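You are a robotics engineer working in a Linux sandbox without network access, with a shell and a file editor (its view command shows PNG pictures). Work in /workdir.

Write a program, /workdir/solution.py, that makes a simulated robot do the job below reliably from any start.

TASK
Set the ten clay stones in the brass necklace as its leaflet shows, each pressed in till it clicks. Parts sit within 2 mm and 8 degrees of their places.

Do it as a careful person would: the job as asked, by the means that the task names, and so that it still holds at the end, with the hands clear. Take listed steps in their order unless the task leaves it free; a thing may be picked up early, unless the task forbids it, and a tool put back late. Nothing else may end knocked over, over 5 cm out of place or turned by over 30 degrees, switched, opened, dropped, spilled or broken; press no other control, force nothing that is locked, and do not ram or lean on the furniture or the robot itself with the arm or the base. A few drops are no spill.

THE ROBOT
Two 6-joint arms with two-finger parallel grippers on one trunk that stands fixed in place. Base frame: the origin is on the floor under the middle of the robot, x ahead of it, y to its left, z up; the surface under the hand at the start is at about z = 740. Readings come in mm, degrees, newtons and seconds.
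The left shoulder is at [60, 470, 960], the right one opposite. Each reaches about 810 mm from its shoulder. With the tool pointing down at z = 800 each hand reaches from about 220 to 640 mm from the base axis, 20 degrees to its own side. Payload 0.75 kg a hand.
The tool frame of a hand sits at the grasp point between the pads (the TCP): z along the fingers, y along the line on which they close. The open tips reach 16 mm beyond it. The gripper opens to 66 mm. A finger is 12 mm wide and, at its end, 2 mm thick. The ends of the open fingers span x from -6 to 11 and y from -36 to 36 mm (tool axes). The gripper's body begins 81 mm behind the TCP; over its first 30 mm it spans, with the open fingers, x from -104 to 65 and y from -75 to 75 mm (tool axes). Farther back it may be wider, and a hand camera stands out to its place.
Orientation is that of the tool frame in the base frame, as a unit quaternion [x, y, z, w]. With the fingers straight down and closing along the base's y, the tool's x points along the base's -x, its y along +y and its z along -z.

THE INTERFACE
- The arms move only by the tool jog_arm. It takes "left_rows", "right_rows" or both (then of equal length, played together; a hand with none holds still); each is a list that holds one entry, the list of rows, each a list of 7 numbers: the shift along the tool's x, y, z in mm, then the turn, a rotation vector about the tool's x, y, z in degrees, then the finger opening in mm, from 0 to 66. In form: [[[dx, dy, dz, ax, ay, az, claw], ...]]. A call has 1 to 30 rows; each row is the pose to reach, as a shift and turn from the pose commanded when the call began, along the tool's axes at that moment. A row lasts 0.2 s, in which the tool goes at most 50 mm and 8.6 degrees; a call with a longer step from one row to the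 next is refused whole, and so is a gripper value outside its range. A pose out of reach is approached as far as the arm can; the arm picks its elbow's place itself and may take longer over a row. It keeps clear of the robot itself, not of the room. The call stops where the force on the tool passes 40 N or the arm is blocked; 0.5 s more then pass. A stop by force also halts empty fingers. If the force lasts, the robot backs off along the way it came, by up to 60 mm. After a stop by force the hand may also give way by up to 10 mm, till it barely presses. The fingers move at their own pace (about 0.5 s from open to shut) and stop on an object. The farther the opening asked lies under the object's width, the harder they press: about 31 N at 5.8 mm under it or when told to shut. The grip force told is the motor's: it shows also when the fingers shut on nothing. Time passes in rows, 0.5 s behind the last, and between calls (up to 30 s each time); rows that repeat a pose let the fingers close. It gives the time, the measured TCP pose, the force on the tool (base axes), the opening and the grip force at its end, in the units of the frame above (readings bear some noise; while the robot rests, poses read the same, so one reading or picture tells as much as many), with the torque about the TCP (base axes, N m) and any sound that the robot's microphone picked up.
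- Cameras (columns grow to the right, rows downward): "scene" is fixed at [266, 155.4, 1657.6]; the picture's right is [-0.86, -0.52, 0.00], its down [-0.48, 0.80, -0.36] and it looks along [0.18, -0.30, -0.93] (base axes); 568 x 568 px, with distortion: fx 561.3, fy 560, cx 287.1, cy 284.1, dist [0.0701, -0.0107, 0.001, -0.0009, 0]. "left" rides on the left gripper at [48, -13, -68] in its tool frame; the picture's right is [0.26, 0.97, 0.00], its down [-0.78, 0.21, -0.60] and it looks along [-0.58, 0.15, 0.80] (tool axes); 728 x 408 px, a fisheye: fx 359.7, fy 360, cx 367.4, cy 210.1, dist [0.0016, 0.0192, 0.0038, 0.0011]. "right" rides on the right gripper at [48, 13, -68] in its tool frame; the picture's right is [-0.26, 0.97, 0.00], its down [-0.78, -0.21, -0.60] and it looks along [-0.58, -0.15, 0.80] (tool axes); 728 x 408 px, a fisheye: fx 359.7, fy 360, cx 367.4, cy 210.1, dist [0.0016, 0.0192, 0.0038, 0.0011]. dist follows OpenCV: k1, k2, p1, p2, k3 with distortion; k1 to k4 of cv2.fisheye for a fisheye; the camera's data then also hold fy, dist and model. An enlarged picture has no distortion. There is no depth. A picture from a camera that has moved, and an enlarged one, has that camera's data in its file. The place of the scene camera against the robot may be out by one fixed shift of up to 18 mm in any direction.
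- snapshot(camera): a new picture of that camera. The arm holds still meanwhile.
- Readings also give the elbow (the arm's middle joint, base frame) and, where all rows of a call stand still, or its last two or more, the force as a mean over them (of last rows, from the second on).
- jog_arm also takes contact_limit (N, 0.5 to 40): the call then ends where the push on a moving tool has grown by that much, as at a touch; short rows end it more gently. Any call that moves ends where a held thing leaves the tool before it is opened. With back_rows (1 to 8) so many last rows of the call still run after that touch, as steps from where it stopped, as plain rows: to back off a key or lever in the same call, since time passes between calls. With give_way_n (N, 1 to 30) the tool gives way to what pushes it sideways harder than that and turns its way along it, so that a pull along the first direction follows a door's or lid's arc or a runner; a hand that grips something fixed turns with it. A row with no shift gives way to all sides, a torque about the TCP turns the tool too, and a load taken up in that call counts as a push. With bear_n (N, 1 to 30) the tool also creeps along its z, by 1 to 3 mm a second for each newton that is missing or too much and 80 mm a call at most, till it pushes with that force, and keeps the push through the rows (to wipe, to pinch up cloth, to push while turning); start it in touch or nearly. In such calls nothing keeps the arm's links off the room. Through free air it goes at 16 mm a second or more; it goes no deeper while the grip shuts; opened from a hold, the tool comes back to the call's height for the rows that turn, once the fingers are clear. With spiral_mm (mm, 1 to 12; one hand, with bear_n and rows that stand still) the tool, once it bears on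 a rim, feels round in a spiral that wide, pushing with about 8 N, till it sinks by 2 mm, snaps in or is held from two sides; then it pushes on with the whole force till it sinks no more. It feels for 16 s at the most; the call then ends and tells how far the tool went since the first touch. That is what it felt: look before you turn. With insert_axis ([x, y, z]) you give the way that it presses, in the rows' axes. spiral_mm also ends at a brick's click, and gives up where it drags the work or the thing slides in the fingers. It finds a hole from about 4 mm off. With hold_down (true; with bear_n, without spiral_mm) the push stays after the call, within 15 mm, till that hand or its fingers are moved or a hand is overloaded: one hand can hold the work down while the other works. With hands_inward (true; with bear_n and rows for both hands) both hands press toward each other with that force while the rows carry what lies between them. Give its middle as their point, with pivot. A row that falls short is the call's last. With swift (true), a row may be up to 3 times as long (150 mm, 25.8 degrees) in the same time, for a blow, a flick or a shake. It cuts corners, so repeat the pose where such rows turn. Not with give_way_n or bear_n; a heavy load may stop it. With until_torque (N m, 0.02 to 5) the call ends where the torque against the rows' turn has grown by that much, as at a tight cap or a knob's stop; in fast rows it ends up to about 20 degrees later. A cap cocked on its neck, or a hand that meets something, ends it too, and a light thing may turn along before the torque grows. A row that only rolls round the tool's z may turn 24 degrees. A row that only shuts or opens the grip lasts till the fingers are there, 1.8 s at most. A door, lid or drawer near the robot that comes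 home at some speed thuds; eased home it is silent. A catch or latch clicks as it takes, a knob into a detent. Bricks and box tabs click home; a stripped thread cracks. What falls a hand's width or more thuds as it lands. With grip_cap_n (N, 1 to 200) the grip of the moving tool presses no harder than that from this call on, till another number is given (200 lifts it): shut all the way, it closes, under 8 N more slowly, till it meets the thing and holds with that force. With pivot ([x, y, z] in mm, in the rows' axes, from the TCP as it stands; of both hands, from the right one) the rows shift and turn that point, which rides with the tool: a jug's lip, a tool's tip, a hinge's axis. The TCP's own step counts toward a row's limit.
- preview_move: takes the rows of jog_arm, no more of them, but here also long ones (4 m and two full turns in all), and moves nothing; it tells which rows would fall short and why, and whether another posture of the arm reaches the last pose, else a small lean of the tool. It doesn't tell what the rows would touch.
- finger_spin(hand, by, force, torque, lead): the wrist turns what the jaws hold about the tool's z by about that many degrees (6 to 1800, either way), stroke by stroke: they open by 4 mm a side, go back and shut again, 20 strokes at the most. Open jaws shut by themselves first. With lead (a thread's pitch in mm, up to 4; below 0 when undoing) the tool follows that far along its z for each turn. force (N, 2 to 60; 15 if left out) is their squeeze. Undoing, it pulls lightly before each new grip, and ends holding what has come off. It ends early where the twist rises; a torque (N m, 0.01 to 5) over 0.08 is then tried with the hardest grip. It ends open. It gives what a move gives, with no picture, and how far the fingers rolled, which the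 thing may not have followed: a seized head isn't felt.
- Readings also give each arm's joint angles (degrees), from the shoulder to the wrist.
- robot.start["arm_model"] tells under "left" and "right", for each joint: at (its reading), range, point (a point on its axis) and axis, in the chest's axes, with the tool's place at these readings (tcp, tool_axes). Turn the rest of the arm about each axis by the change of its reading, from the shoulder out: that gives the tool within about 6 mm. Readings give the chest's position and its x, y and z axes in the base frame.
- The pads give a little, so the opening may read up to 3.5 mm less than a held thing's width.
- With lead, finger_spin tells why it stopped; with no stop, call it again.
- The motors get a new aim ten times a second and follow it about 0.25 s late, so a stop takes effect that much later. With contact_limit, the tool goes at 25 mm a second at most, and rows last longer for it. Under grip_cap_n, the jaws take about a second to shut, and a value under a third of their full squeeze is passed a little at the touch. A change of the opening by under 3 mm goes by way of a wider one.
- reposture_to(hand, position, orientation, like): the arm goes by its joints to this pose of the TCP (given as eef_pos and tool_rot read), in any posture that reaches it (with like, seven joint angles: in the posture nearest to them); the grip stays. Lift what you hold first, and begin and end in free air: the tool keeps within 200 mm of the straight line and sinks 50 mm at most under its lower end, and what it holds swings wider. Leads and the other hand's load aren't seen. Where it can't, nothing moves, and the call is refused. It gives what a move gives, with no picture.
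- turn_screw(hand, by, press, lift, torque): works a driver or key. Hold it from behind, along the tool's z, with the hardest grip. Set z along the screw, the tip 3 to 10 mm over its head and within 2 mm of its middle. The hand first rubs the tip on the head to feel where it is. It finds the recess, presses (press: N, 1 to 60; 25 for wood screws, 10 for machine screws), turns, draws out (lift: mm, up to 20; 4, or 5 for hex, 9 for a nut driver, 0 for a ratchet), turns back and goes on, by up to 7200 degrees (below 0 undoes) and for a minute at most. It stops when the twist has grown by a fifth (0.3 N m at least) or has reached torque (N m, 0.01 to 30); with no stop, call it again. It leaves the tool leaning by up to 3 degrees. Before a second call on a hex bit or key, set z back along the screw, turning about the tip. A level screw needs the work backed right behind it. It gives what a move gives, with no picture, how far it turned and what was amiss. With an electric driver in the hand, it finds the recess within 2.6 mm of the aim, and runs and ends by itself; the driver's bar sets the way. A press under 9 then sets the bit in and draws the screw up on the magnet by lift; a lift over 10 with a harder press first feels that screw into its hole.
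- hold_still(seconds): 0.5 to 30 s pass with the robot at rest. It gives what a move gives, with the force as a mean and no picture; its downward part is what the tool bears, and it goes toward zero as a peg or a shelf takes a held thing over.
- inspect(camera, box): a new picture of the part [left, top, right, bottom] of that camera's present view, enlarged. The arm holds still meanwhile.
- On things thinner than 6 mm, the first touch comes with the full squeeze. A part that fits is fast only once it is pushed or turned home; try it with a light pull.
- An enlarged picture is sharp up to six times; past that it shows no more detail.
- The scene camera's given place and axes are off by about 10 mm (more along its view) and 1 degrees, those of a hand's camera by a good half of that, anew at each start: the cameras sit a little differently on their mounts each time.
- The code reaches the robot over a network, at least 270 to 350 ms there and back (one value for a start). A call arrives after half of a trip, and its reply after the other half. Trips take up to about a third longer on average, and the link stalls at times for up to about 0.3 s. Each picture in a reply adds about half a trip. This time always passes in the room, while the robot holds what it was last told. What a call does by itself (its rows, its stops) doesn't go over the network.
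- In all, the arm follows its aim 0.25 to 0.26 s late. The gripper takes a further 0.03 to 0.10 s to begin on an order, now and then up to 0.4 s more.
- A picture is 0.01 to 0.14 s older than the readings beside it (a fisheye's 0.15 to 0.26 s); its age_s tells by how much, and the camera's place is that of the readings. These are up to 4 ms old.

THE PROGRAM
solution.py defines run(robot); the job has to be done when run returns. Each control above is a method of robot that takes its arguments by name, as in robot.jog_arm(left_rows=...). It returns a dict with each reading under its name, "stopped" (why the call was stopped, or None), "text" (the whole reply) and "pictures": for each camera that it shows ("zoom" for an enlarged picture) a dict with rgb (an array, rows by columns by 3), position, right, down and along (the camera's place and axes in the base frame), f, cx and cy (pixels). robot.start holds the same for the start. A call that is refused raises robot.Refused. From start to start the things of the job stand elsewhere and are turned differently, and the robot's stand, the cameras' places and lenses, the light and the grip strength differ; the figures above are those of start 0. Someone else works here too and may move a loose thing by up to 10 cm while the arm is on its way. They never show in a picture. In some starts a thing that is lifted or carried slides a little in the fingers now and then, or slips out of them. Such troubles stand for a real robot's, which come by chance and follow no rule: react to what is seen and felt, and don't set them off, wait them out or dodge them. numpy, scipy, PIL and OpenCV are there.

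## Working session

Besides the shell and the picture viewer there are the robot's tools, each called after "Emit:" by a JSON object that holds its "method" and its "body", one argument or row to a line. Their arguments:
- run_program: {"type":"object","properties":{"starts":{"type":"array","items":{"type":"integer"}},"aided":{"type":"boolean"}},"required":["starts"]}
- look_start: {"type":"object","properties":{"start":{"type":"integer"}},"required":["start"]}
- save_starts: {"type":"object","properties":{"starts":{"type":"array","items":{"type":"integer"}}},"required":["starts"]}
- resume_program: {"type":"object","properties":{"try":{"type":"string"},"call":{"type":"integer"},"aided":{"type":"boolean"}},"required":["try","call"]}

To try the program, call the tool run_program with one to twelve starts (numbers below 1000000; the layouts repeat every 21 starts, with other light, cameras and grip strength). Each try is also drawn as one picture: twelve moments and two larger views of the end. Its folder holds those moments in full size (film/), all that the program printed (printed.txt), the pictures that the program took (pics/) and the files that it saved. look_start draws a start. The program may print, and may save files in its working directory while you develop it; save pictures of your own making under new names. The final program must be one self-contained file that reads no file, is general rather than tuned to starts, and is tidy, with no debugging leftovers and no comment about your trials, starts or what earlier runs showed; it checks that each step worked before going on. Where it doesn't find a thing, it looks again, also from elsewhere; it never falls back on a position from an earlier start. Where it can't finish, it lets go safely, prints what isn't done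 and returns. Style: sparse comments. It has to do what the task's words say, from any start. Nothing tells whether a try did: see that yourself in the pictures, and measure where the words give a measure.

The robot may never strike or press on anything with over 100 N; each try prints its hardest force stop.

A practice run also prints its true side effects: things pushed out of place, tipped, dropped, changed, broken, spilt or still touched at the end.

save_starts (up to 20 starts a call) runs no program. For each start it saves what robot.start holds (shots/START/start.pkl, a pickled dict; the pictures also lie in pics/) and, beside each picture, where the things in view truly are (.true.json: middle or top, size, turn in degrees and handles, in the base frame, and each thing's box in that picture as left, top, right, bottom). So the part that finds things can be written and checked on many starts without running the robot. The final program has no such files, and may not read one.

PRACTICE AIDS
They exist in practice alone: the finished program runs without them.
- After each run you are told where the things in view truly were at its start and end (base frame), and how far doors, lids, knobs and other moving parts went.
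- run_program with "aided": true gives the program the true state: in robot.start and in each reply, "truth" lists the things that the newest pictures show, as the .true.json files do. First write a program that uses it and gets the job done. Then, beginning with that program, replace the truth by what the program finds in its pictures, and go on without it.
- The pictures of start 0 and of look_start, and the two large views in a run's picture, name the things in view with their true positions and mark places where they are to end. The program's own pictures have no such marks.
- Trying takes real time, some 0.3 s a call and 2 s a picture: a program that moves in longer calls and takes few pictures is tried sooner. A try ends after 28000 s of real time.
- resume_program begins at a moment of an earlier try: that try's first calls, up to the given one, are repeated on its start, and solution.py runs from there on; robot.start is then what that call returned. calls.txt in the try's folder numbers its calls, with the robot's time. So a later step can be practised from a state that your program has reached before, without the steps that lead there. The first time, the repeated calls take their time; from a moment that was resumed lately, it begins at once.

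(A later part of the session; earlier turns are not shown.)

View /workdir/runs/002_start1/pics/000_scene.png

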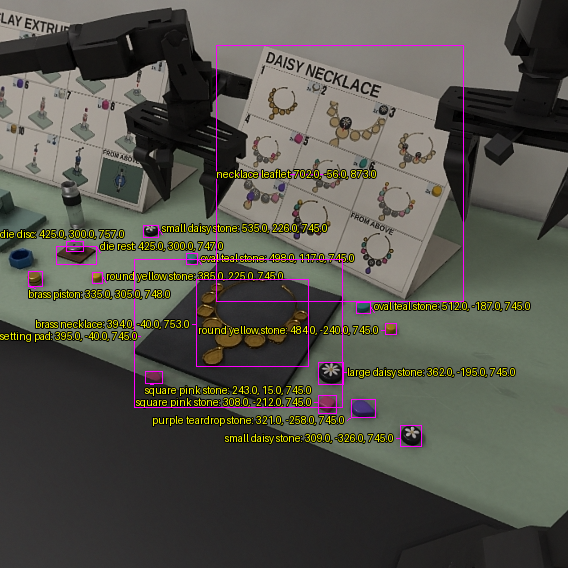

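```bash
cd /workdir; cat > solution.py <<'EOF'
import numpy as np, pickle
from PIL import Image
def run(robot):
    print(robot.start.get('truth'))
    r=robot.inspect(camera='scene', box=[270,0,568,298])
    print(r['text']); print({k:v for k,v in r['pictures']['zoom'].items() if k!='rgb'})
    for b in ([330,20,440,130],[400,40,510,150],[470,80,568,178],[300,70,400,170],[370,100,470,200],[440,140,540,240],[290,120,390,220],[350,150,450,250],[420,180,520,280],[230,230,370,370],[235,240,305,310],[235,285,305,355],[290,275,360,345]):
        r=robot.inspect(camera='scene', box=b)
        print(r['time_s'], r['pictures']['zoom']['rgb'].shape)
    r=robot.snapshot(camera='left'); print(r['text'])
    r=robot.inspect(camera='left', box=[300,100,420,220]); print(r['text']);print({k:v for k,v in r['pictures']['zoom'].items() if k!='rgb'})
    r=robot.jog_arm(left_rows=[[[0,0,0,0,0,0,0]]*3]); print(r['text'], r['pictures'].keys(), r.keys())
    r=robot.snapshot(camera='left'); print(r['text'])
    r=robot.inspect(camera='left', box=[300,100,420,220])
    print(dir(robot))
EOF
```

```text
(no output)
```

Emit:
{"method": "run_program", "body": {
  "starts": [4],
  "aided": true
}}

```text
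start 4: the program crashed; ended at 1 s after 2 calls; force stops 0; side effects: none; picture: runs/003_start4/film.png
truly, at the start (base frame, mm): large daisy stone middle [483.0, -299.0, 745.0], turned -4.0 degrees; small daisy stone middle [536.0, 183.0, 745.0], turned 90.0 degrees; small daisy stone middle [457.0, -213.0, 745.0], turned -56.0 degrees; square pink stone middle [377.0, 122.0, 745.0], turned 161.0 degrees; square pink stone middle [373.0, -249.0, 745.0], turned 128.0 degrees; oval teal stone middle [428.0, 123.0, 745.0], turned 104.0 degrees; oval teal stone middle [341.0, -194.0, 745.0], turned 179.0 degrees; round yellow stone middle [488.0, 227.0, 745.0], turned -136.0 degrees; round yellow stone middle [535.0, -202.0, 745.0], turned -65.0 degrees; purple teardrop stone middle [614.0, 170.0, 745.0], turned -54.0 degrees; brass necklace middle [494.0, -40.0, 753.0], turned -90.0 degrees; setting pad middle [495.0, -40.0, 745.0], turned -90.0 degrees; brass piston middle [435.0, 305.0, 748.0], turned -90.0 degrees; die disc middle [525.0, 300.0, 757.0], turned -90.0 degrees; die rest middle [525.0, 300.0, 747.0], turned -90.0 degrees; extruder nozzle middle [465.0, 360.0, 749.0], turned -90.0 degrees
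truly, at the end (base frame, mm): large daisy stone middle [483.0, -299.0, 745.0], turned -4.0 degrees; small daisy stone middle [536.0, 183.0, 745.0], turned 90.0 degrees; small daisy stone middle [457.0, -213.0, 745.0], turned -56.0 degrees; square pink stone middle [377.0, 122.0, 745.0], turned 161.0 degrees; square pink stone middle [373.0, -249.0, 745.0], turned 128.0 degrees; oval teal stone middle [428.0, 123.0, 745.0], turned 104.0 degrees; oval teal stone middle [341.0, -194.0, 745.0], turned 179.0 degrees; round yellow stone middle [488.0, 227.0, 745.0], turned -136.0 degrees; round yellow stone middle [535.0, -202.0, 745.0], turned -65.0 degrees; purple teardrop stone middle [614.0, 170.0, 745.0], turned -54.0 degrees; brass necklace middle [494.0, -40.0, 753.0], turned -90.0 degrees; setting pad middle [495.0, -40.0, 745.0], turned -90.0 degrees; brass piston middle [435.0, 305.0, 748.0], turned -90.0 degrees; die disc middle [525.0, 300.0, 757.0], turned -90.0 degrees; die rest middle [525.0, 300.0, 747.0], turned -90.0 degrees; extruder nozzle middle [465.0, 360.0, 749.0], turned -90.0 degrees
 745.0], 'size': [19.0, 19.0, 11.0], 'yaw': 161.0, 'tilt': 0, 'foot_top_z': [740.0, 751.0]}, {'name': 'square pink stone', 'centre': [373.0, -249.0, 745.0], 'size': [19.0, 19.0, 11.0], 'yaw': 128.0, 'tilt': 0, 'foot_top_z': [740.0, 751.0]}, {'name': 'oval teal stone', 'centre': [428.0, 123.0, 745.0], 'size': [16.0, 23.0, 11.0], 'yaw': 104.0, 'tilt': 0, 'foot_top_z': [740.0, 751.0]}, {'name': 'oval teal stone', 'centre': [341.0, -194.0, 745.0], 'size': [16.0, 23.0, 11.0], 'yaw': 179.0, 'tilt': 0, 'foot_top_z': [740.0, 751.0]}, {'name': 'round yellow stone', 'centre': [488.0, 227.0, 745.0], 'size': [15.0, 15.0, 11.0], 'yaw': -136.0, 'tilt': 0, 'foot_top_z': [740.0, 751.0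]}, {'name': 'round yellow stone', 'centre': [535.0, -202.0, 745.0], 'size': [15.0, 15.0, 11.0], 'yaw': -65.0, 'tilt': 0, 'foot_top_z': [740.0, 751.0]}, {'name': 'purple teardrop stone', 'centre': [614.0, 170.0, 745.0], 'size': [23.0, 30.0, 11.0], 'yaw': -54.0, 'tilt': 0, 'foot_top_z': [740.0, 751.0]}, {'name': 'brass necklace', 'centre': [494.0, -40.0, 753.0], 'size': [166.0, 204.0, 5.0], 'yaw': -90.0, 'tilt': 0, 'foot_top_z': [750.0, 755.0]}, {'name': 'setting pad', 'centre': [495.0, -40.0, 745.0], 'size': [220.0, 245.0, 10.0], 'yaw': -90.0, 'tilt': 0, 'foot_top_z': [740.0, 750.0]}, {'name': 'brass piston', 'centre': [435.0, 305.0, 748.0], 'size': [19.0, 19.0, 16.0], 'yaw': -90.0, 'tilt': 0, 'foot_top_z': [740.0, 756.0]}, {'name': 'die disc', 'centre': [525.0, 300.0, 757.0], 'size': [25.0, 25.0, 4.0], 'yaw': -90.0, 'tilt': 0, 'foot_top_z': [755.0, 759.0]}, {'name': 'die rest', 'centre': [525.0, 300.0, 747.0], 'size': [50.0, 40.0, 15.0], 'yaw': -90.0, 'tilt': 0, 'foot_top_z': [740.0, 755.0]}, {'name': 'extruder nozzle', 'centre': [465.0, 360.0, 749.0], 'size': [37.0, 32.0, 18.0], 'yaw': -90.0, 'tilt': 0, 'foot_top_z': [740.0, 758.0]}]
1.92 times; it has an f, cx and cy of its own
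{'position': array([  52.5, -431.4, 1569.3]), 'right': array([ 0.6478, -0.7618,  0.    ]), 'down': array([-0.6174, -0.525 , -0.5858]), 'along': array([ 0.4463,  0.3795, -0.8105]), 'f': 1306.2, 'cx': 33.3, 'cy': 541.2, 'age_s': 0.023}
Traceback (most recent call last):
  File "solution.py", line 9, in run
    print(r['time_s'], r['pictures']['zoom']['rgb'].shape)
          ~^^^^^^^^^^
KeyError: 'time_s'
```

```bash
cd /workdir; sed -i "s/print(r\['time_s'\], /print(r.keys(), /; /truth/d" solution.py; ls runs/003_start4 runs/003_start4/*/; cat runs/003_start4/calls.txt
```

```text
runs/003_start4:
calls.txt
film
film.png
pics
printed.txt
solution.py

runs/003_start4/film/:
00_0s.png
01_0s.png
02_0s.png
03_0s.png
04_0s.png
05_0s.png
06_1s.png
07_1s.png
08_1s.png
09_1s.png
10_1s.png
11_1s.png

runs/003_start4/pics/:
000_left.json
000_left.png
000_right.json
000_right.png
000_scene.json
000_scene.png
001_zoom.json
001_zoom.png
002_zoom.json
002_zoom.png
1 0.2 s inspect
2 0.7 s inspect
```

Emit:
{"method": "run_program", "body": {
  "starts": [4]
}}

```text
start 4: the program ran to its end; ended at 12 s after 19 calls; force stops 0; side effects: none; picture: runs/004_start4/film.png
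truly, at the start (base frame, mm): large daisy stone middle [483.0, -299.0, 745.0], turned -4.0 degrees; small daisy stone middle [536.0, 183.0, 745.0], turned 90.0 degrees; small daisy stone middle [457.0, -213.0, 745.0], turned -56.0 degrees; square pink stone middle [377.0, 122.0, 745.0], turned 161.0 degrees; square pink stone middle [373.0, -249.0, 745.0], turned 128.0 degrees; oval teal stone middle [428.0, 123.0, 745.0], turned 104.0 degrees; oval teal stone middle [341.0, -194.0, 745.0], turned 179.0 degrees; round yellow stone middle [488.0, 227.0, 745.0], turned -136.0 degrees; round yellow stone middle [535.0, -202.0, 745.0], turned -65.0 degrees; purple teardrop stone middle [614.0, 170.0, 745.0], turned -54.0 degrees; brass necklace middle [494.0, -40.0, 753.0], turned -90.0 degrees; setting pad middle [495.0, -40.0, 745.0], turned -90.0 degrees; brass piston middle [435.0, 305.0, 748.0], turned -90.0 degrees; die disc middle [525.0, 300.0, 757.0], turned -90.0 degrees; die rest middle [525.0, 300.0, 747.0], turned -90.0 degrees; extruder nozzle middle [465.0, 360.0, 749.0], turned -90.0 degrees
truly, at the end (base frame, mm): large daisy stone middle [483.0, -299.0, 745.0], turned -4.0 degrees; small daisy stone middle [536.0, 183.0, 745.0], turned 90.0 degrees; small daisy stone middle [457.0, -213.0, 745.0], turned -56.0 degrees; square pink stone middle [377.0, 122.0, 745.0], turned 161.0 degrees; square pink stone middle [373.0, -249.0, 745.0], turned 128.0 degrees; oval teal stone middle [428.0, 123.0, 745.0], turned 104.0 degrees; oval teal stone middle [341.0, -194.0, 745.0], turned 179.0 degrees; round yellow stone middle [488.0, 227.0, 745.0], turned -136.0 degrees; round yellow stone middle [535.0, -202.0, 745.0], turned -65.0 degrees; purple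 teardrop stone middle [614.0, 170.0, 745.0], turned -54.0 degrees; brass necklace middle [494.0, -40.0, 753.0], turned -90.0 degrees; setting pad middle [495.0, -40.0, 745.0], turned -90.0 degrees; brass piston middle [435.0, 305.0, 748.0], turned -90.0 degrees; die disc middle [525.0, 300.0, 757.0], turned -90.0 degrees; die rest middle [525.0, 300.0, 747.0], turned -90.0 degrees; extruder nozzle middle [465.0, 360.0, 749.0], turned -90.0 degrees
text', '4.05 times; it has an f, cx and cy of its own', 'pictures']) (568, 568, 3)
dict_keys(['stopped', 'text', '8.10 times; it has an f, cx and cy of its own', 'pictures']) (568, 568, 3)
dict_keys(['stopped', 'text', '8.11 times; it has an f, cx and cy of its own', 'pictures']) (568, 568, 3)
dict_keys(['stopped', 'text', '8.11 times; it has an f, cx and cy of its own', 'pictures']) (568, 568, 3)
taken
5.82 times; it has an f, cx and cy of its own
{'position': array([ 305.9,    7.6, 1020.5]), 'right': array([-0.2542,  0.967 ,  0.0176]), 'down': array([0.781 , 0.1945, 0.5936]), 'along': array([ 0.5705,  0.1646, -0.8047]), 'f': 2094.4, 'cx': 409.8, 'cy': 669.4, 'age_s': 0.189}
time_s: 10.7
left_eef_pos: [352.7, 21.6, 953.2]
left_tool_rot: [0.001, 1.0, 0.009, -0.005]
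left_wrist_force: [-5.5, 8.3, -2.3]
left_mean force: [-3.94, 6.14, -2.29]
left_wrist_torque: [-0.22, -0.03, -0.01]
left_gripper_width: 0.1
left_grip_force: 21.8
left_joint angles: [56.9, 40.3, 0.0, 49.3, 0.0, 91.7, 56.7]
left_elbow: [193.1, 269.4, 1149.0]
right_eef_pos: [336.9, -431.6, 1046.2]
right_tool_rot: [-0.001, 1.0, -0.004, -0.004]
right_wrist_force: [-0.4, -0.9, -1.0]
right_mean force: [-0.74, -0.5, -0.58]
right_wrist_torque: [0.04, -0.1, 0.04]
right_gripper_width: 66.0
right_grip_force: 0.0
right_joint angles: [8.1, -14.6, 0.0, 108.4, -0.3, 86.8, 8.0]
right_elbow: [42.5, -471.1, 1264.1]
left joints allow a turn about the tool's z of: [230.0, -110.0]
chest position: [0.0, 0.0, 959.9]
chest axes: [[1.0, 0.0, 0.0], [0.0, 1.0, 0.0], [0.0, 0.0, 1.0]] dict_keys([]) dict_keys(['stopped', 'text', 'time_s', 'left_eef_pos', 'left_tool_rot', 'left_wrist_force', 'left_mean force', 'left_wrist_torque', 'left_gripper_width', 'left_grip_force', 'left_joint angles', 'left_elbow', 'right_eef_pos', 'right_tool_rot', 'right_wrist_force', 'right_mean force', 'right_wrist_torque', 'right_gripper_width', 'right_grip_force', 'right_joint angles', 'right_elbow', "left joints allow a turn about the tool's z of", 'chest position', 'chest axes', 'pictures'])
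taken
['Refused', '__class__', '__delattr__', '__dict__', '__dir__', '__doc__', '__eq__', '__firstlineno__', '__format__', '__ge__', '__getattr__', '__getattribute__', '__getstate__', '__gt__', '__hash__', '__init__', '__init_subclass__', '__le__', '__lt__', '__module__', '__ne__', '__new__', '__reduce__', '__reduce_ex__', '__repr__', '__setattr__', '__sizeof__', '__static_attributes__', '__str__', '__subclasshook__', '__weakref__', '_answer', '_n', 'start']
```

```bash
cd /workdir; ls runs/004_start4/pics | grep png; cat runs/004_start4/calls.txt; cat > mont.py <<'EOF'
import sys
from PIL import Image, ImageDraw
def mont(out, files, cols=3, w=None):
    ims=[Image.open(f).convert('RGB') for f in files]
    if w: ims=[i.resize((w,int(i.height*w/i.width)),Image.LANCZOS) for i in ims]
    W=max(i.width for i in ims);H=max(i.height for i in ims)
    M=Image.new('RGB',(W*cols,H*((len(ims)+cols-1)//cols)))
    d=ImageDraw.Draw(M)
    for k,i in enumerate(ims):
        M.paste(i,((k%cols)*W,(k//cols)*H)); d.text(((k%cols)*W+3,(k//cols)*H+3),files[k].split('/')[-1],fill=(255,0,0))
    M.save(out)
if __name__=='__main__':
    mont(sys.argv[1],sys.argv[4:],int(sys.argv[2]),int(sys.argv[3]) or None)
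EOF
python3 mont.py v/a.png 3 0 runs/004_start4/pics/00[2-9]_zoom.png runs/004_start4/pics/010_zoom.png;  python3 mont.py v/b.png 3 0 runs/004_start4/pics/01[1-9]_*.png
```

```text
000_left.png
000_right.png
000_scene.png
001_zoom.png
002_zoom.png
003_zoom.png
004_zoom.png
005_zoom.png
006_zoom.png
007_zoom.png
008_zoom.png
009_zoom.png
010_zoom.png
012_zoom.png
013_zoom.png
014_zoom.png
015_zoom.png
016_left.png
017_zoom.png
020_left.png
021_zoom.png
1 0.2 s inspect
2 0.7 s inspect
3 1.3 s inspect
4 1.8 s inspect
5 2.4 s inspect
6 2.9 s inspect
7 3.5 s inspect
8 4.1 s inspect
9 4.6 s inspect
10 5.3 s inspect
11 5.8 s inspect
12 6.4 s inspect
13 6.9 s inspect
14 7.5 s inspect
15 8.0 s snapshot
16 8.6 s inspect
17 10.7 s jog_arm
18 11.0 s snapshot
19 11.6 s inspect
```

View /workdir/v/a.png

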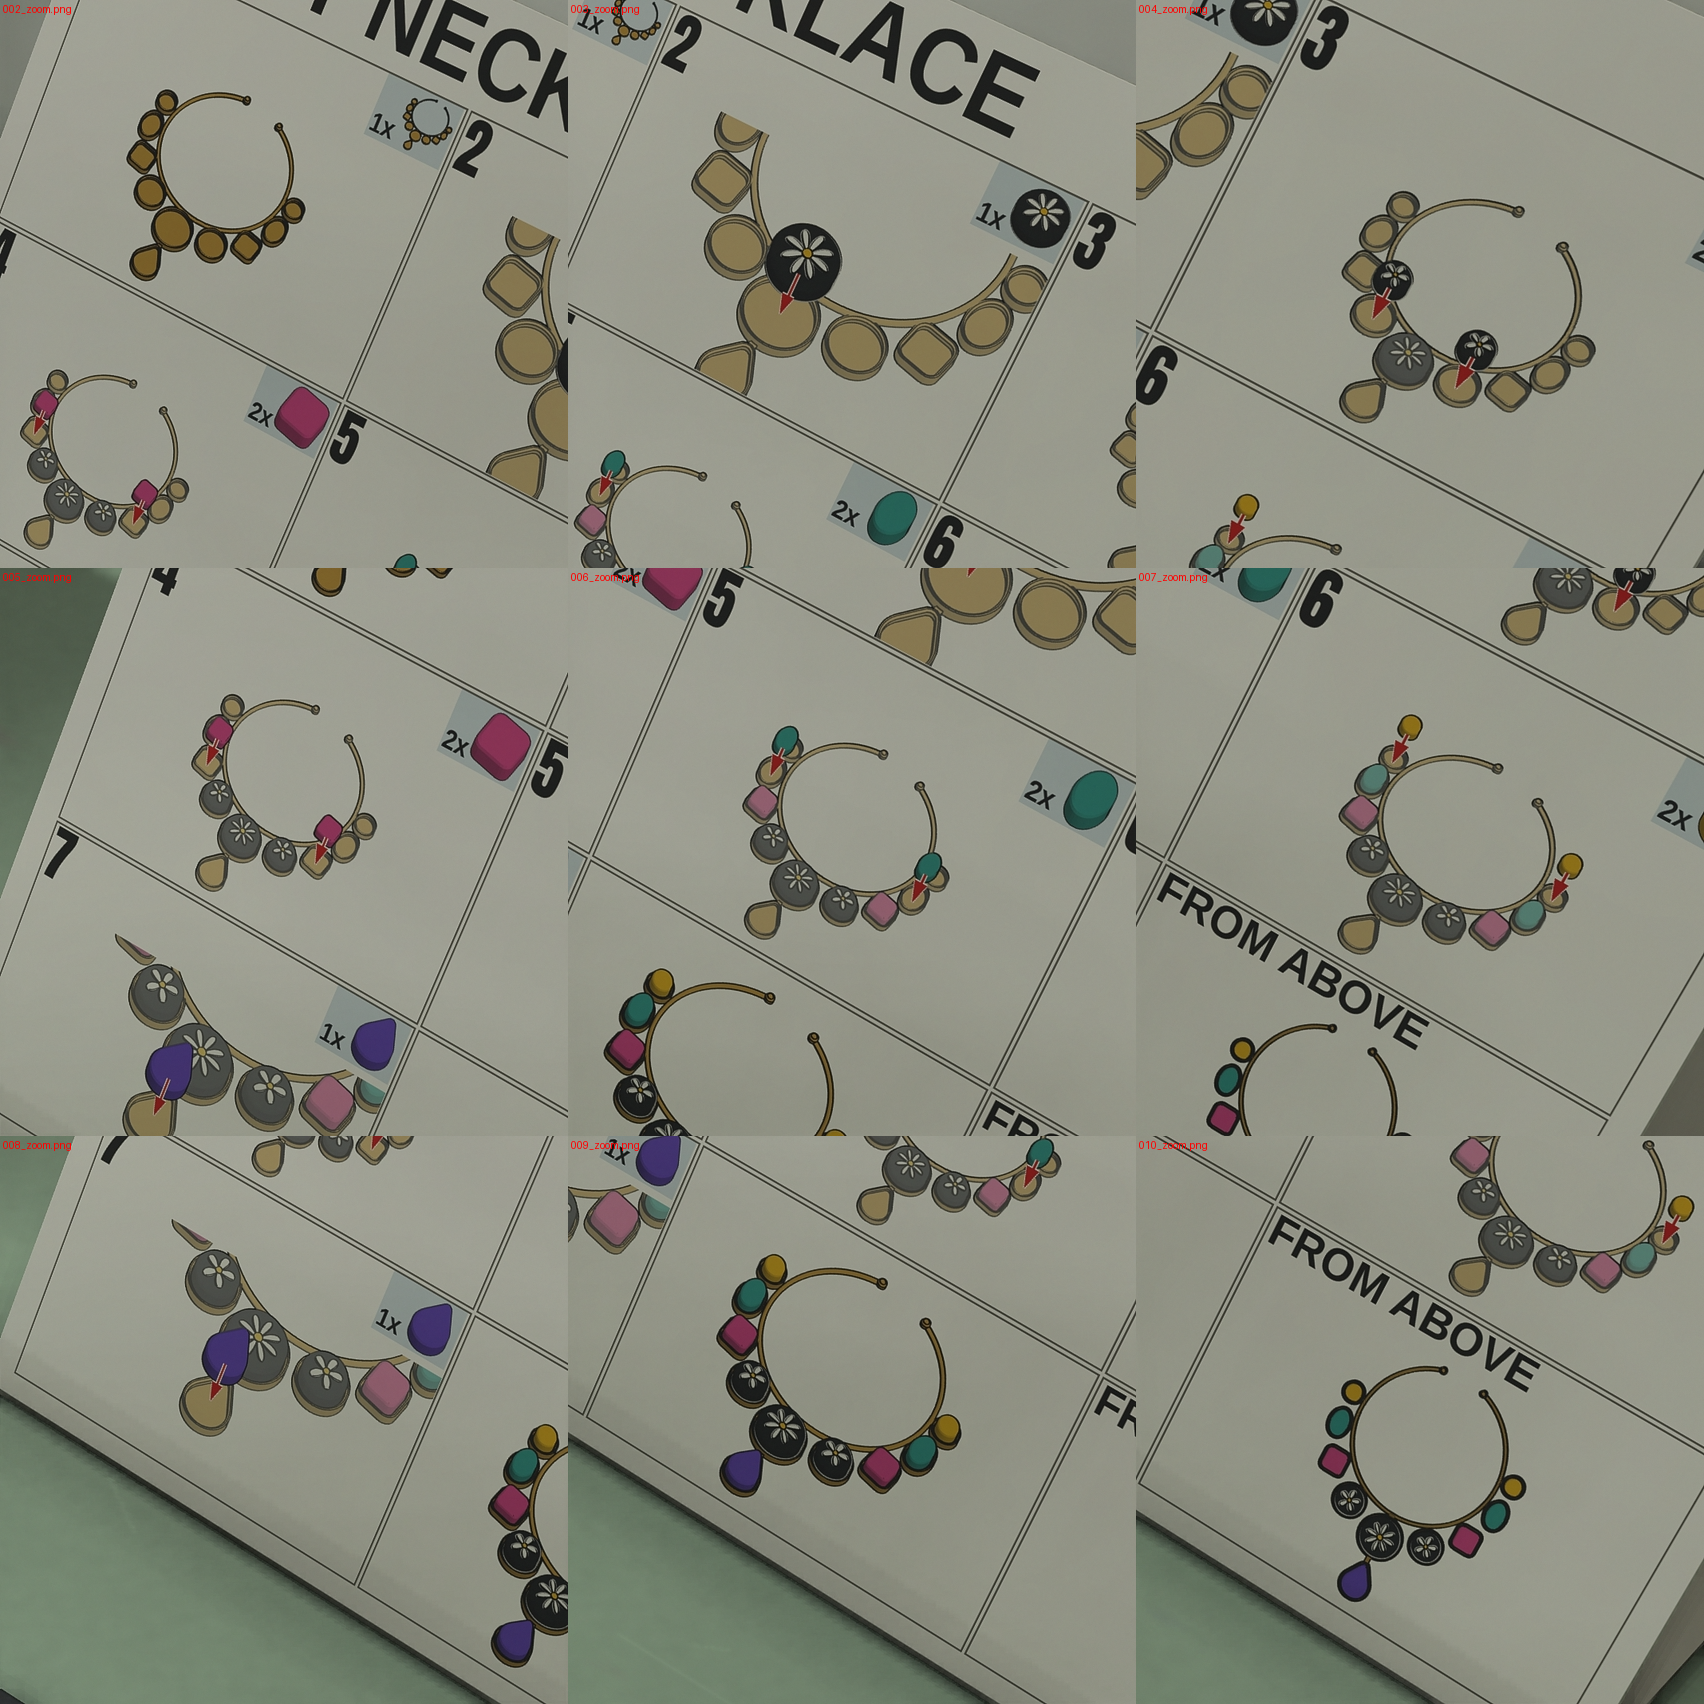

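View /workdir/v/b.png

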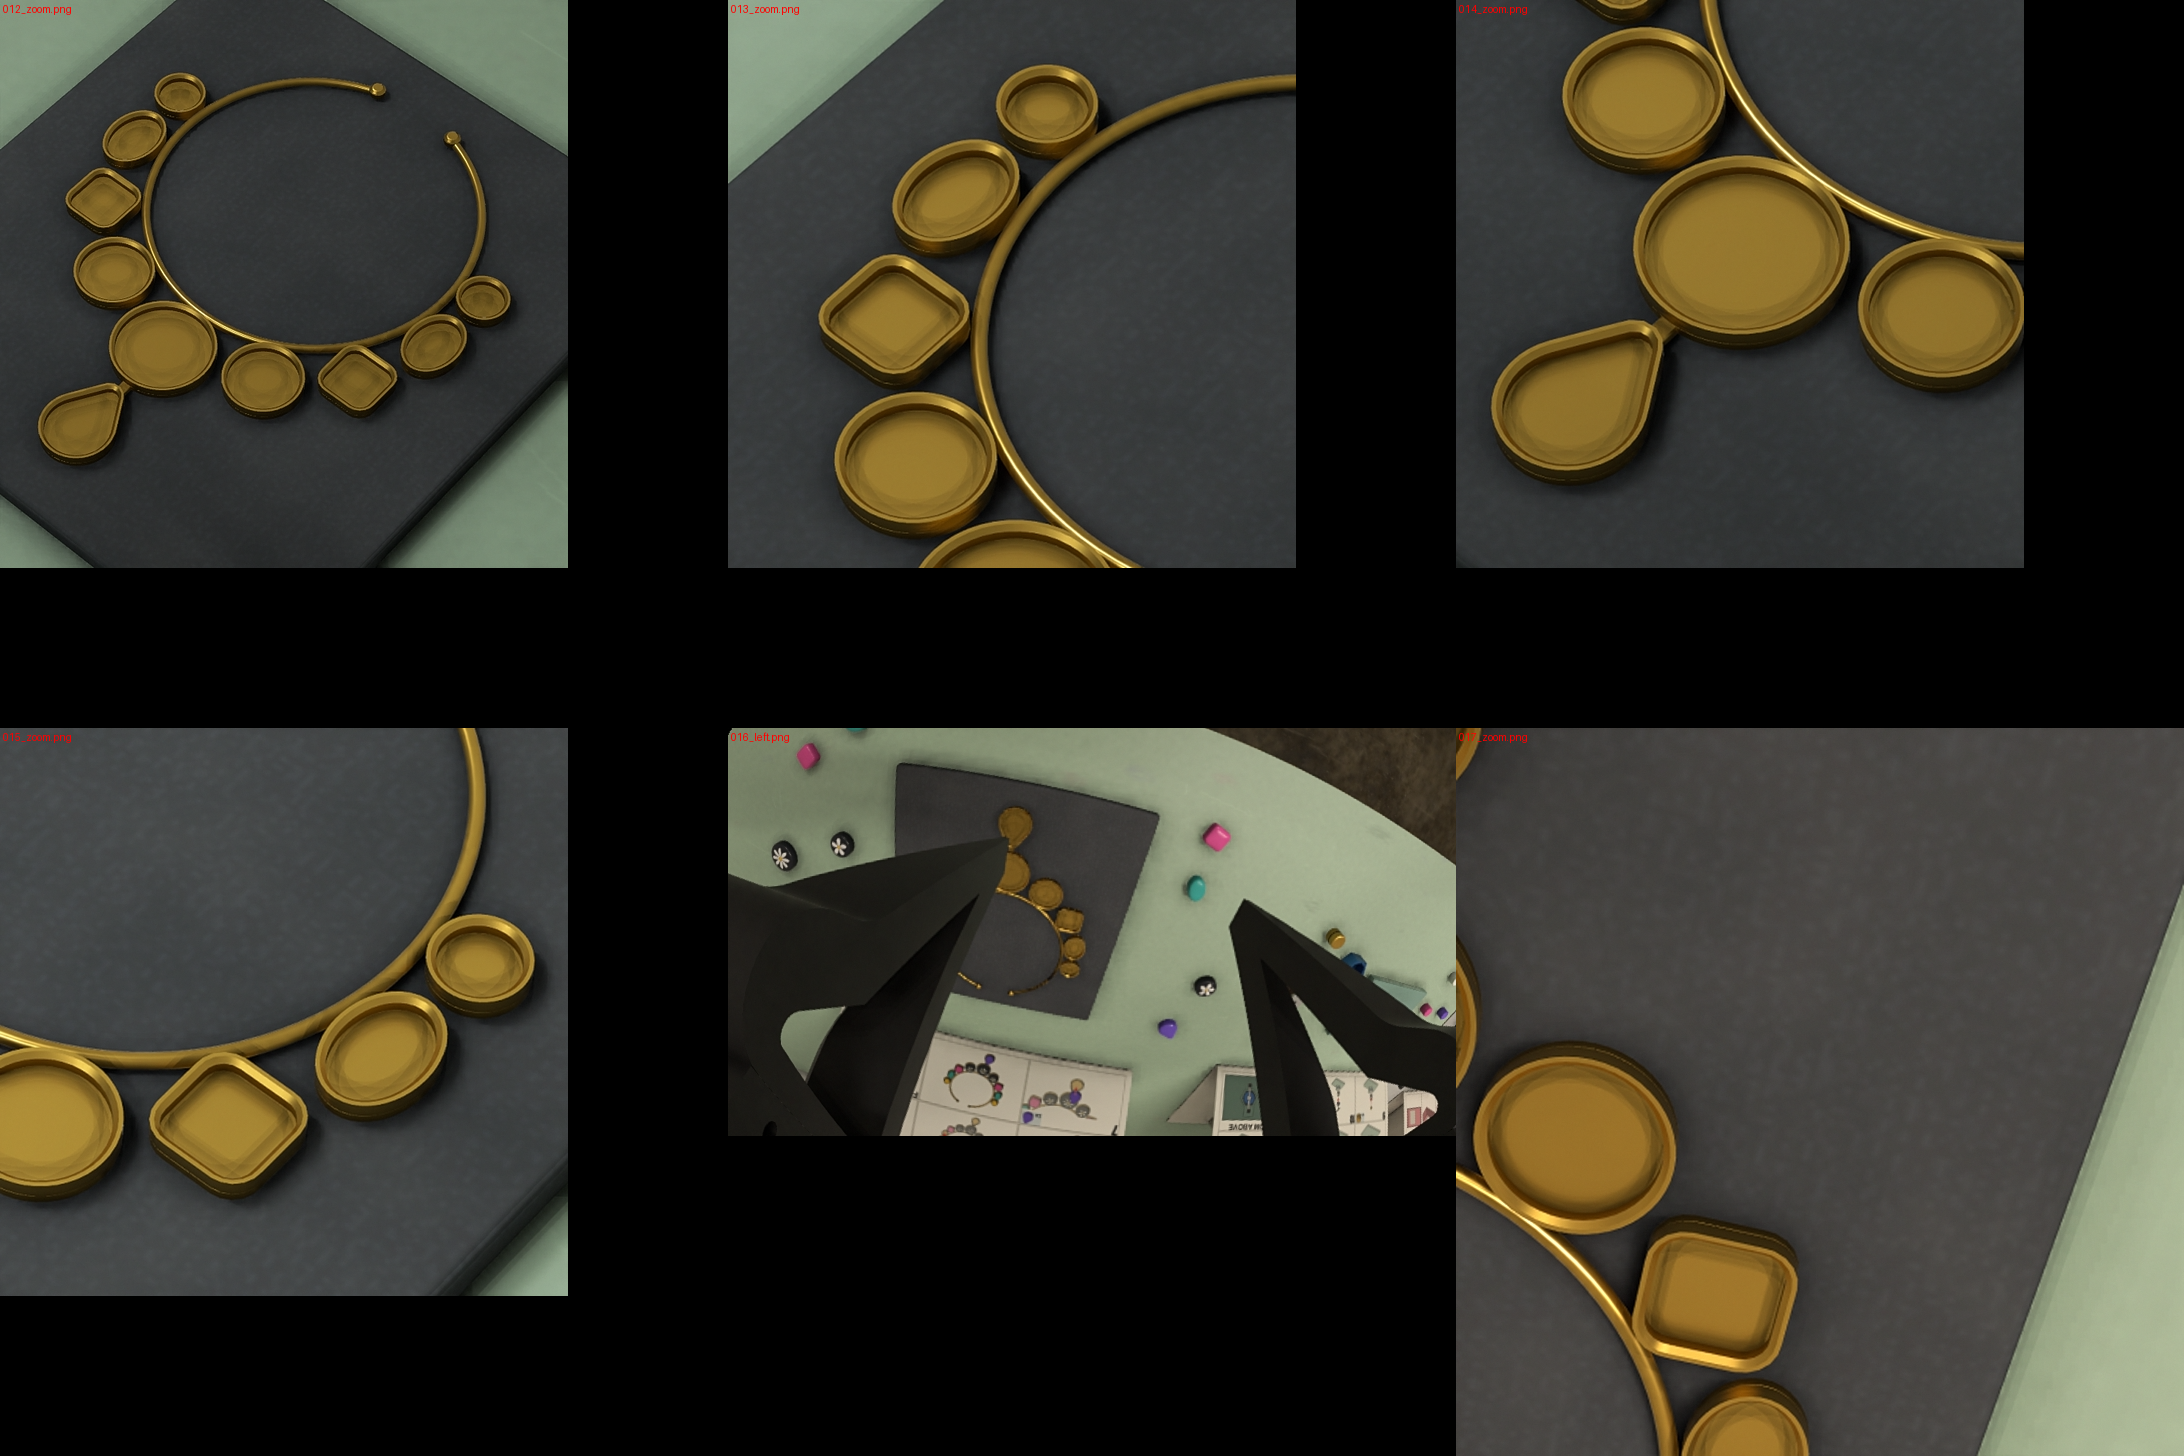

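```bash
cd /workdir; mkdir -p dev; cat > dev/base0.py <<'EOF'
import numpy as np, pickle, time
from scipy.spatial.transform import Rotation as Rot
LOG=[]
class Rec:
    def __init__(s,robot): s.r=robot; s.start=robot.start; s.Refused=robot.Refused; LOG.append(('start',{},robot.start))
    def __getattr__(s,n):
        def f(**k):
            r=getattr(s.r,n)(**k); LOG.append((n,k,r)); return r
        return f
def save(): pickle.dump(LOG,open('log.pkl','wb'))
def T(R=np.eye(3),p=(0,0,0)):
    M=np.eye(4); M[:3,:3]=R; M[:3,3]=p; return M
def read(r,h): return T(Rot.from_quat(r[h+'_tool_rot']).as_matrix(),r[h+'_eef_pos'])
DOWN=np.diag([-1.,1,-1])
def pose(p,yaw=0,pitch=0,roll=0):
    return T(Rot.from_euler('z',yaw,degrees=True).as_matrix()@DOWN@Rot.from_euler('yx',[pitch,roll],degrees=True).as_matrix(),p)
def diff(A,B):
    return np.r_[B[:3,3]-A[:3,3],Rot.from_matrix(B[:3,:3]@A[:3,:3].T).as_rotvec(degrees=True)]
class Arm:
    def __init__(s,robot,h):
        s.r=robot; s.h=h; s.cmd=read(robot.start,h); s.claw=66; s.last=robot.start
    def go(s,G,claw=None,step=30,hold=0,**k):
        if claw is not None: s.claw=claw
        D=np.linalg.inv(s.cmd)@G; v=np.r_[D[:3,3],Rot.from_matrix(D[:3,:3]).as_rotvec(degrees=True)]
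        n=max(1,int(np.ceil(max(np.linalg.norm(v[:3])/step,np.linalg.norm(v[3:])/7))))
        rows=[[float(x) for x in v*(i+1)/n]+[s.claw] for i in range(n)]; rows+= [rows[-1]]*hold
        s.last=s.r.jog_arm(**{s.h+'_rows':[rows]},**k); s.cmd=G.copy()
        LOG.append(('cmd',s.h,G.copy()))
        print(s.h,'t',s.last['time_s'],'cmd',G[:3,3].round(1),'err',diff(G,read(s.last,s.h)).round(1),'F',s.last[s.h+'_wrist_force'],'w',s.last[s.h+'_gripper_width'],s.last['stopped'])
        return s.last
EOF
cat dev/base0.py > solution.py; cat >> solution.py <<'EOF'
def run(robot):
    robot=Rec(robot)
    L=Arm(robot,'left'); R=Arm(robot,'right')
    L.go(pose([330,250,950]))
    robot.inspect(camera='scene',box=[120,245,350,415])
    R.go(pose([400,-200,900]))
    for p,yaw,pitch in [([400,-40,900],0,0),([400,-40,850],45,0),([380,-40,820],0,0),([380,-40,820],90,0),([380,-60,820],-45,0),([400,0,820],45,-20),([420,-80,800],20,0),([350,-40,800],60,15)]:
        R.go(pose(p,yaw,pitch)); robot.snapshot(camera='right'); robot.inspect(camera='right',box=[180,0,560,380])
    R.go(pose([380,-60,820],45,0))
    for d in ([1,0,0],[1,0,0],[1,0,0],[1,0,0],[-1,0,0],[-1,0,0],[-1,0,0],[-1,0,0],[-1,0,0],[-1,0,0],[0,1,0],[0,1,0],[0,1,0],[0,1,0],[0,-1,0],[0,-1,0],[0,-1,0],[0,-1,0],[0,0,1],[0,0,1],[0,0,1],[0,0,1],[0,0,-1],[0,0,-1],[0,0,-1],[0,0,-1],[0,0,0],[0,0,0]):
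        R.go(T(p=d)@R.cmd)
    R.go(pose([420,-300,800],30,0))
    for w in (66,45,30,15,0):
        R.go(R.cmd,claw=w,hold=2); robot.inspect(camera='right',box=[200,60,560,260])
    R.go(R.cmd,claw=66,hold=2)
    for p in ([362,-195],[321,-258],[308,-212],[309,-326],[484,-240],[512,-187]):
        R.go(pose(p+[785],30,0)); robot.inspect(camera='right',box=[270,30,450,210])
    save()
EOF
```

```text
(no output)
```

Emit:
{"method": "run_program", "body": {
  "starts": [1]
}}

```text
start 1: the program ran to its end; ended at 100 s after 80 calls; force stops 0; side effects: none; picture: runs/005_start1/film.png
truly, at the start (base frame, mm): large daisy stone middle [362.0, -195.0, 745.0], turned 20.0 degrees; small daisy stone middle [535.0, 226.0, 745.0], turned -152.0 degrees; small daisy stone middle [309.0, -326.0, 745.0], turned 62.0 degrees; square pink stone middle [243.0, 15.0, 745.0], turned -124.0 degrees; square pink stone middle [308.0, -212.0, 745.0], turned -99.0 degrees; oval teal stone middle [498.0, 117.0, 745.0], turned -30.0 degrees; oval teal stone middle [512.0, -187.0, 745.0], turned 52.0 degrees; round yellow stone middle [385.0, 225.0, 745.0], turned -81.0 degrees; round yellow stone middle [484.0, -240.0, 745.0], turned -11.0 degrees; purple teardrop stone middle [321.0, -258.0, 745.0], turned -179.0 degrees; brass necklace middle [394.0, -40.0, 753.0], turned -90.0 degrees; setting pad middle [395.0, -40.0, 745.0], turned -90.0 degrees; die disc middle [425.0, 300.0, 757.0], turned -90.0 degrees; brass piston middle [335.0, 305.0, 748.0], turned -90.0 degrees; die rest middle [425.0, 300.0, 747.0], turned -90.0 degrees; necklace leaflet middle [702.0, -56.0, 873.0], turned -103.0 degrees
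truly, at the end (base frame, mm): large daisy stone middle [362.0, -195.0, 745.0], turned 20.0 degrees; small daisy stone middle [535.0, 226.0, 745.0], turned -152.0 degrees; small daisy stone middle [309.0, -326.0, 745.0], turned 62.0 degrees; square pink stone middle [243.0, 15.0, 745.0], turned -124.0 degrees; square pink stone middle [308.0, -212.0, 745.0], turned -99.0 degrees; oval teal stone middle [498.0, 117.0, 745.0], turned -30.0 degrees; oval teal stone middle [512.0, -187.0, 745.0], turned 52.0 degrees; round yellow stone middle [385.0, 225.0, 745.0], turned -81.0 degrees; round yellow stone middle [484.0, -240.0, 745.0], turned -11.0 degrees; purple teardrop stone middle [321.0, -258.0, 745.0], turned -179.0 degrees; setting pad middle [395.0, -40.0, 745.0], turned -90.0 degrees; brass necklace middle [394.0, -40.0, 753.0], turned -90.0 degrees; brass piston middle [335.0, 305.0, 748.0], turned -90.0 degrees; die disc middle [425.0, 300.0, 757.0], turned -90.0 degrees; necklace leaflet middle [702.0, -56.0, 873.0], turned -103.0 degrees; die rest middle [425.0, 300.0, 747.0], turned -90.0 degrees
err [ -1.   -3.2 -15.3  -1.7   0.9   0.2] F [5.8, 10.2, -1.7] w 66.0 None
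right t 60.9 cmd [378. -60. 821.] err [ -1.   -3.3 -16.2  -1.7   0.9   0.2] F [5.9, 6.8, -2.4] w 66.0 None
right t 62.0 cmd [378. -60. 822.] err [ -1.   -3.4 -17.   -1.7   0.9   0.2] F [5.2, 6.4, -2.7] w 66.0 None
right t 63.1 cmd [378. -60. 823.] err [ -1.   -3.4 -17.8  -1.7   0.9   0.2] F [4.1, 5.6, -3.7] w 66.0 None
right t 64.2 cmd [378. -60. 824.] err [ -0.9  -3.4 -18.4  -1.7   0.9   0.2] F [4.6, 7.3, -4.8] w 66.0 None
right t 65.3 cmd [378. -60. 823.] err [ -0.8  -3.4 -17.2  -1.6   0.9   0. ] F [3.3, 4.5, -4.4] w 66.0 None
right t 66.4 cmd [378. -60. 822.] err [ -0.8  -3.5 -15.9  -1.6   0.9   0. ] F [4.6, 6.1, -3.0] w 66.0 None
right t 67.5 cmd [378. -60. 821.] err [ -1.1  -4.4 -15.2  -1.7   0.9   0. ] F [7.9, 9.8, -1.1] w 66.0 None
right t 68.6 cmd [378. -60. 820.] err [ -0.9  -4.1 -14.1  -1.6   0.9   0. ] F [6.7, 9.1, -1.2] w 66.0 None
right t 69.7 cmd [378. -60. 820.] err [ -0.9  -4.2 -14.1  -1.6   0.9   0. ] F [5.6, 8.0, -2.4] w 66.0 None
right t 70.7 cmd [378. -60. 820.] err [ -0.9  -4.2 -14.   -1.6   0.9   0. ] F [5.3, 8.3, -1.7] w 66.0 None
right t 73.4 cmd [ 420. -300.  800.] err [-0.8  0.1 -9.2 -0.8  1.3 -0.2] F [9.2, 4.9, -3.7] w 66.0 None
right t 74.9 cmd [ 420. -300.  800.] err [-1.2 -0.9 -9.2 -0.8  1.3 -0.2] F [7.4, 4.5, -3.0] w 66.0 None
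right t 77.1 cmd [ 420. -300.  800.] err [-1.  -1.  -9.  -0.8  1.2 -0.2] F [5.9, 3.8, -4.0] w 45.0 None
right t 79.3 cmd [ 420. -300.  800.] err [-1.  -1.1 -8.7 -0.8  1.2 -0.2] F [2.8, 2.7, -4.5] w 29.9 None
right t 81.7 cmd [ 420. -300.  800.] err [-0.8 -1.3 -8.4 -0.8  1.2 -0.3] F [3.4, 2.8, -4.8] w 14.7 None
right t 83.9 cmd [ 420. -300.  800.] err [-0.7 -1.4 -8.1 -0.8  1.1 -0.3] F [3.5, 2.8, -3.5] w 0.0 None
right t 86.3 cmd [ 420. -300.  800.] err [-0.6 -1.6 -7.7 -0.8  1.1  0.1] F [2.5, 1.5, -3.7] w 65.3 None
right t 88.2 cmd [ 362. -195.  785.] err [ 2.2 -3.6  2.2 -0.4 -0.1  0.1] F [-5.2, -5.3, 1.8] w 65.3 None
right t 90.3 cmd [ 321. -258.  785.] err [ 0.  -1.9 -5.6 -1.2  0.9  0.1] F [5.7, 5.2, -4.0] w 65.3 None
right t 92.1 cmd [ 308. -212.  785.] err [ 1.2 -4.4  2.1 -0.2 -0.4  0.1] F [-4.7, -5.0, 1.7] w 65.3 None
right t 94.4 cmd [ 309. -326.  785.] err [-0.8  1.1 -4.8 -0.8  0.8  0.1] F [5.3, 4.5, -3.8] w 65.3 None
right t 97.3 cmd [ 484. -240.  785.] err [-0.8  0.5  1.9 -0.2 -0.1  0. ] F [-8.4, -3.4, 1.0] w 65.3 None
right t 99.1 cmd [ 512. -187.  785.] err [-0.4 -2.5  1.1 -0.3  0.1  0.1] F [-10.0, -5.6, 1.7] w 65.3 None
```

```bash
cd /workdir; head -32 runs/005_start1/printed.txt; ls runs/005_start1 runs/005_start1/pics | grep -v json | tr '\n' ' '; python3 mont.py v/a.png 4 480 $(ls runs/005_start1/pics/*zoom.png | sed -n '2,9p')
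```

```text
left t 2.5 cmd [330. 250. 950.] err [ 1.1 -3.1 -3.5  0.1  0.8  0. ] F [7.7, -7.3, 1.2] w 66.0 None
right t 5.8 cmd [ 400. -200.  900.] err [-0.6 -5.4  1.8 -0.6  0.3  0.2] F [-6.4, -5.7, 0.8] w 66.0 None
right t 7.8 cmd [400. -40. 900.] err [ 1.2 -2.7 -3.  -0.5 -0.1  0.1] F [-8.8, -11.3, -1.4] w 66.0 None
right t 11.2 cmd [400. -40. 850.] err [ 2.4 -1.8  2.7 -0.4 -0.3 -0.7] F [1.7, 1.7, 4.4] w 66.0 None
right t 14.7 cmd [380. -40. 820.] err [ 2.2 -3.5 -6.6 -0.9  0.1  0.2] F [4.5, 6.0, 1.3] w 66.0 None
right t 19.4 cmd [380. -40. 820.] err [ 1.4 -2.8 -6.4 -1.   0.  -0.5] F [4.7, 5.9, 1.3] w 66.0 None
right t 25.5 cmd [380. -60. 820.] err [ -2.   -3.  -18.8  -2.    1.1   0.4] F [8.9, 10.4, -3.8] w 66.0 None
right t 30.6 cmd [400.   0. 820.] err [ -1.5  -3.6 -18.6  -2.1   0.8  -0.2] F [6.7, 10.8, -2.6] w 66.0 None
right t 33.5 cmd [420. -80. 800.] err [ 0.6  1.   0.6 -0.2 -0.3  0.6] F [-9.3, -9.4, 1.5] w 66.0 None
right t 37.0 cmd [350. -40. 800.] err [ 3.9 -2.4 -0.6 -0.1 -0.1 -0.7] F [-9.3, -13.7, 0.7] w 66.0 None
right t 39.9 cmd [380. -60. 820.] err [ -0.7  -3.6 -19.   -2.1   1.1   0.4] F [7.7, 11.7, -2.1] w 66.0 None
right t 41.0 cmd [381. -60. 820.] err [ -1.4  -4.  -19.2  -2.    1.2   0.4] F [8.9, 10.8, -2.3] w 66.0 None
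right t 42.1 cmd [382. -60. 820.] err [ -1.5  -4.6 -18.6  -2.    1.2   0.2] F [4.3, 6.8, -3.7] w 66.0 None
right t 43.2 cmd [383. -60. 820.] err [ -2.2  -4.8 -18.3  -2.    1.2   0.2] F [4.6, 6.2, -4.1] w 66.0 None
right t 44.3 cmd [384. -60. 820.] err [ -2.6  -4.9 -18.3  -1.9   1.1   0.1] F [2.2, 3.6, -3.8] w 66.0 None
right t 45.4 cmd [383. -60. 820.] err [ -1.5  -4.9 -18.   -1.9   1.1   0.1] F [3.4, 5.3, -2.8] w 66.0 None
right t 46.5 cmd [382. -60. 820.] err [ -0.5  -4.8 -17.8  -1.9   1.1   0.1] F [8.0, 9.6, -2.2] w 66.0 None
right t 47.7 cmd [381. -60. 820.] err [ -0.4  -5.8 -18.3  -2.1   1.1   0.1] F [7.2, 9.3, -3.7] w 66.0 None
right t 48.7 cmd [380. -60. 820.] err [  0.2  -6.2 -17.9  -2.    1.2   0.1] F [9.3, 10.7, -2.6] w 66.0 None
right t 49.8 cmd [379. -60. 820.] err [  0.   -6.3 -18.5  -2.    1.2   0.1] F [8.9, 11.5, -2.6] w 66.0 None
right t 50.9 cmd [378. -60. 820.] err [  0.2  -5.8 -17.9  -2.    1.2   0.1] F [8.4, 10.5, -3.6] w 66.0 None
right t 52.0 cmd [378. -59. 820.] err [ -0.2  -6.5 -17.7  -2.    1.2   0.1] F [6.2, 7.9, -2.9] w 66.0 None
right t 53.1 cmd [378. -58. 820.] err [ -1.   -7.  -17.7  -2.    1.2   0.1] F [-0.9, -1.9, -3.1] w 66.0 None
right t 54.1 cmd [378. -57. 820.] err [ -0.4  -7.  -16.1  -1.7   0.9   0.1] F [-1.1, -3.0, -2.8] w 66.0 None
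right t 55.3 cmd [378. -56. 820.] err [  0.2  -6.5 -14.5  -1.6   0.8   0.1] F [-2.3, -4.2, -2.8] w 66.0 None
right t 56.5 cmd [378. -57. 820.] err [  0.1  -5.  -14.1  -1.4   0.8   0.1] F [-2.2, -3.3, -2.4] w 66.0 None
right t 57.6 cmd [378. -58. 820.] err [  0.4  -3.8 -14.   -1.4   0.8   0.1] F [4.8, 6.5, -3.0] w 66.0 None
right t 58.7 cmd [378. -59. 820.] err [  0.4  -2.9 -13.9  -1.4   0.8   0.1] F [4.8, 5.1, -2.9] w 66.0 None
right t 59.8 cmd [378. -60. 820.] err [ -1.   -3.2 -15.3  -1.7   0.9   0.2] F [5.8, 10.2, -1.7] w 66.0 None
right t 60.9 cmd [378. -60. 821.] err [ -1.   -3.3 -16.2  -1.7   0.9   0.2] F [5.9, 6.8, -2.4] w 66.0 None
right t 62.0 cmd [378. -60. 822.] err [ -1.   -3.4 -17.   -1.7   0.9   0.2] F [5.2, 6.4, -2.7] w 66.0 None
right t 63.1 cmd [378. -60. 823.] err [ -1.   -3.4 -17.8  -1.7   0.9   0.2] F [4.1, 5.6, -3.7] w 66.0 None
runs/005_start1: calls.txt film film.png log.pkl pics printed.txt solution.py  runs/005_start1/pics: 000_left.png 000_right.png 000_scene.png 002_zoom.png 006_right.png 007_zoom.png 010_right.png 011_zoom.png 013_right.png 014_zoom.png 017_right.png 018_zoom.png 021_right.png 022_zoom.png 025_right.png 026_zoom.png 028_right.png 029_zoom.png 032_right.png 033_zoom.png 072_zoom.png 074_zoom.png 076_zoom.png 079_zoom.png 081_zoom.png 085_zoom.png 087_zoom.png 089_zoom.png 092_zoom.png 094_zoom.png 096_zoom.png 
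```

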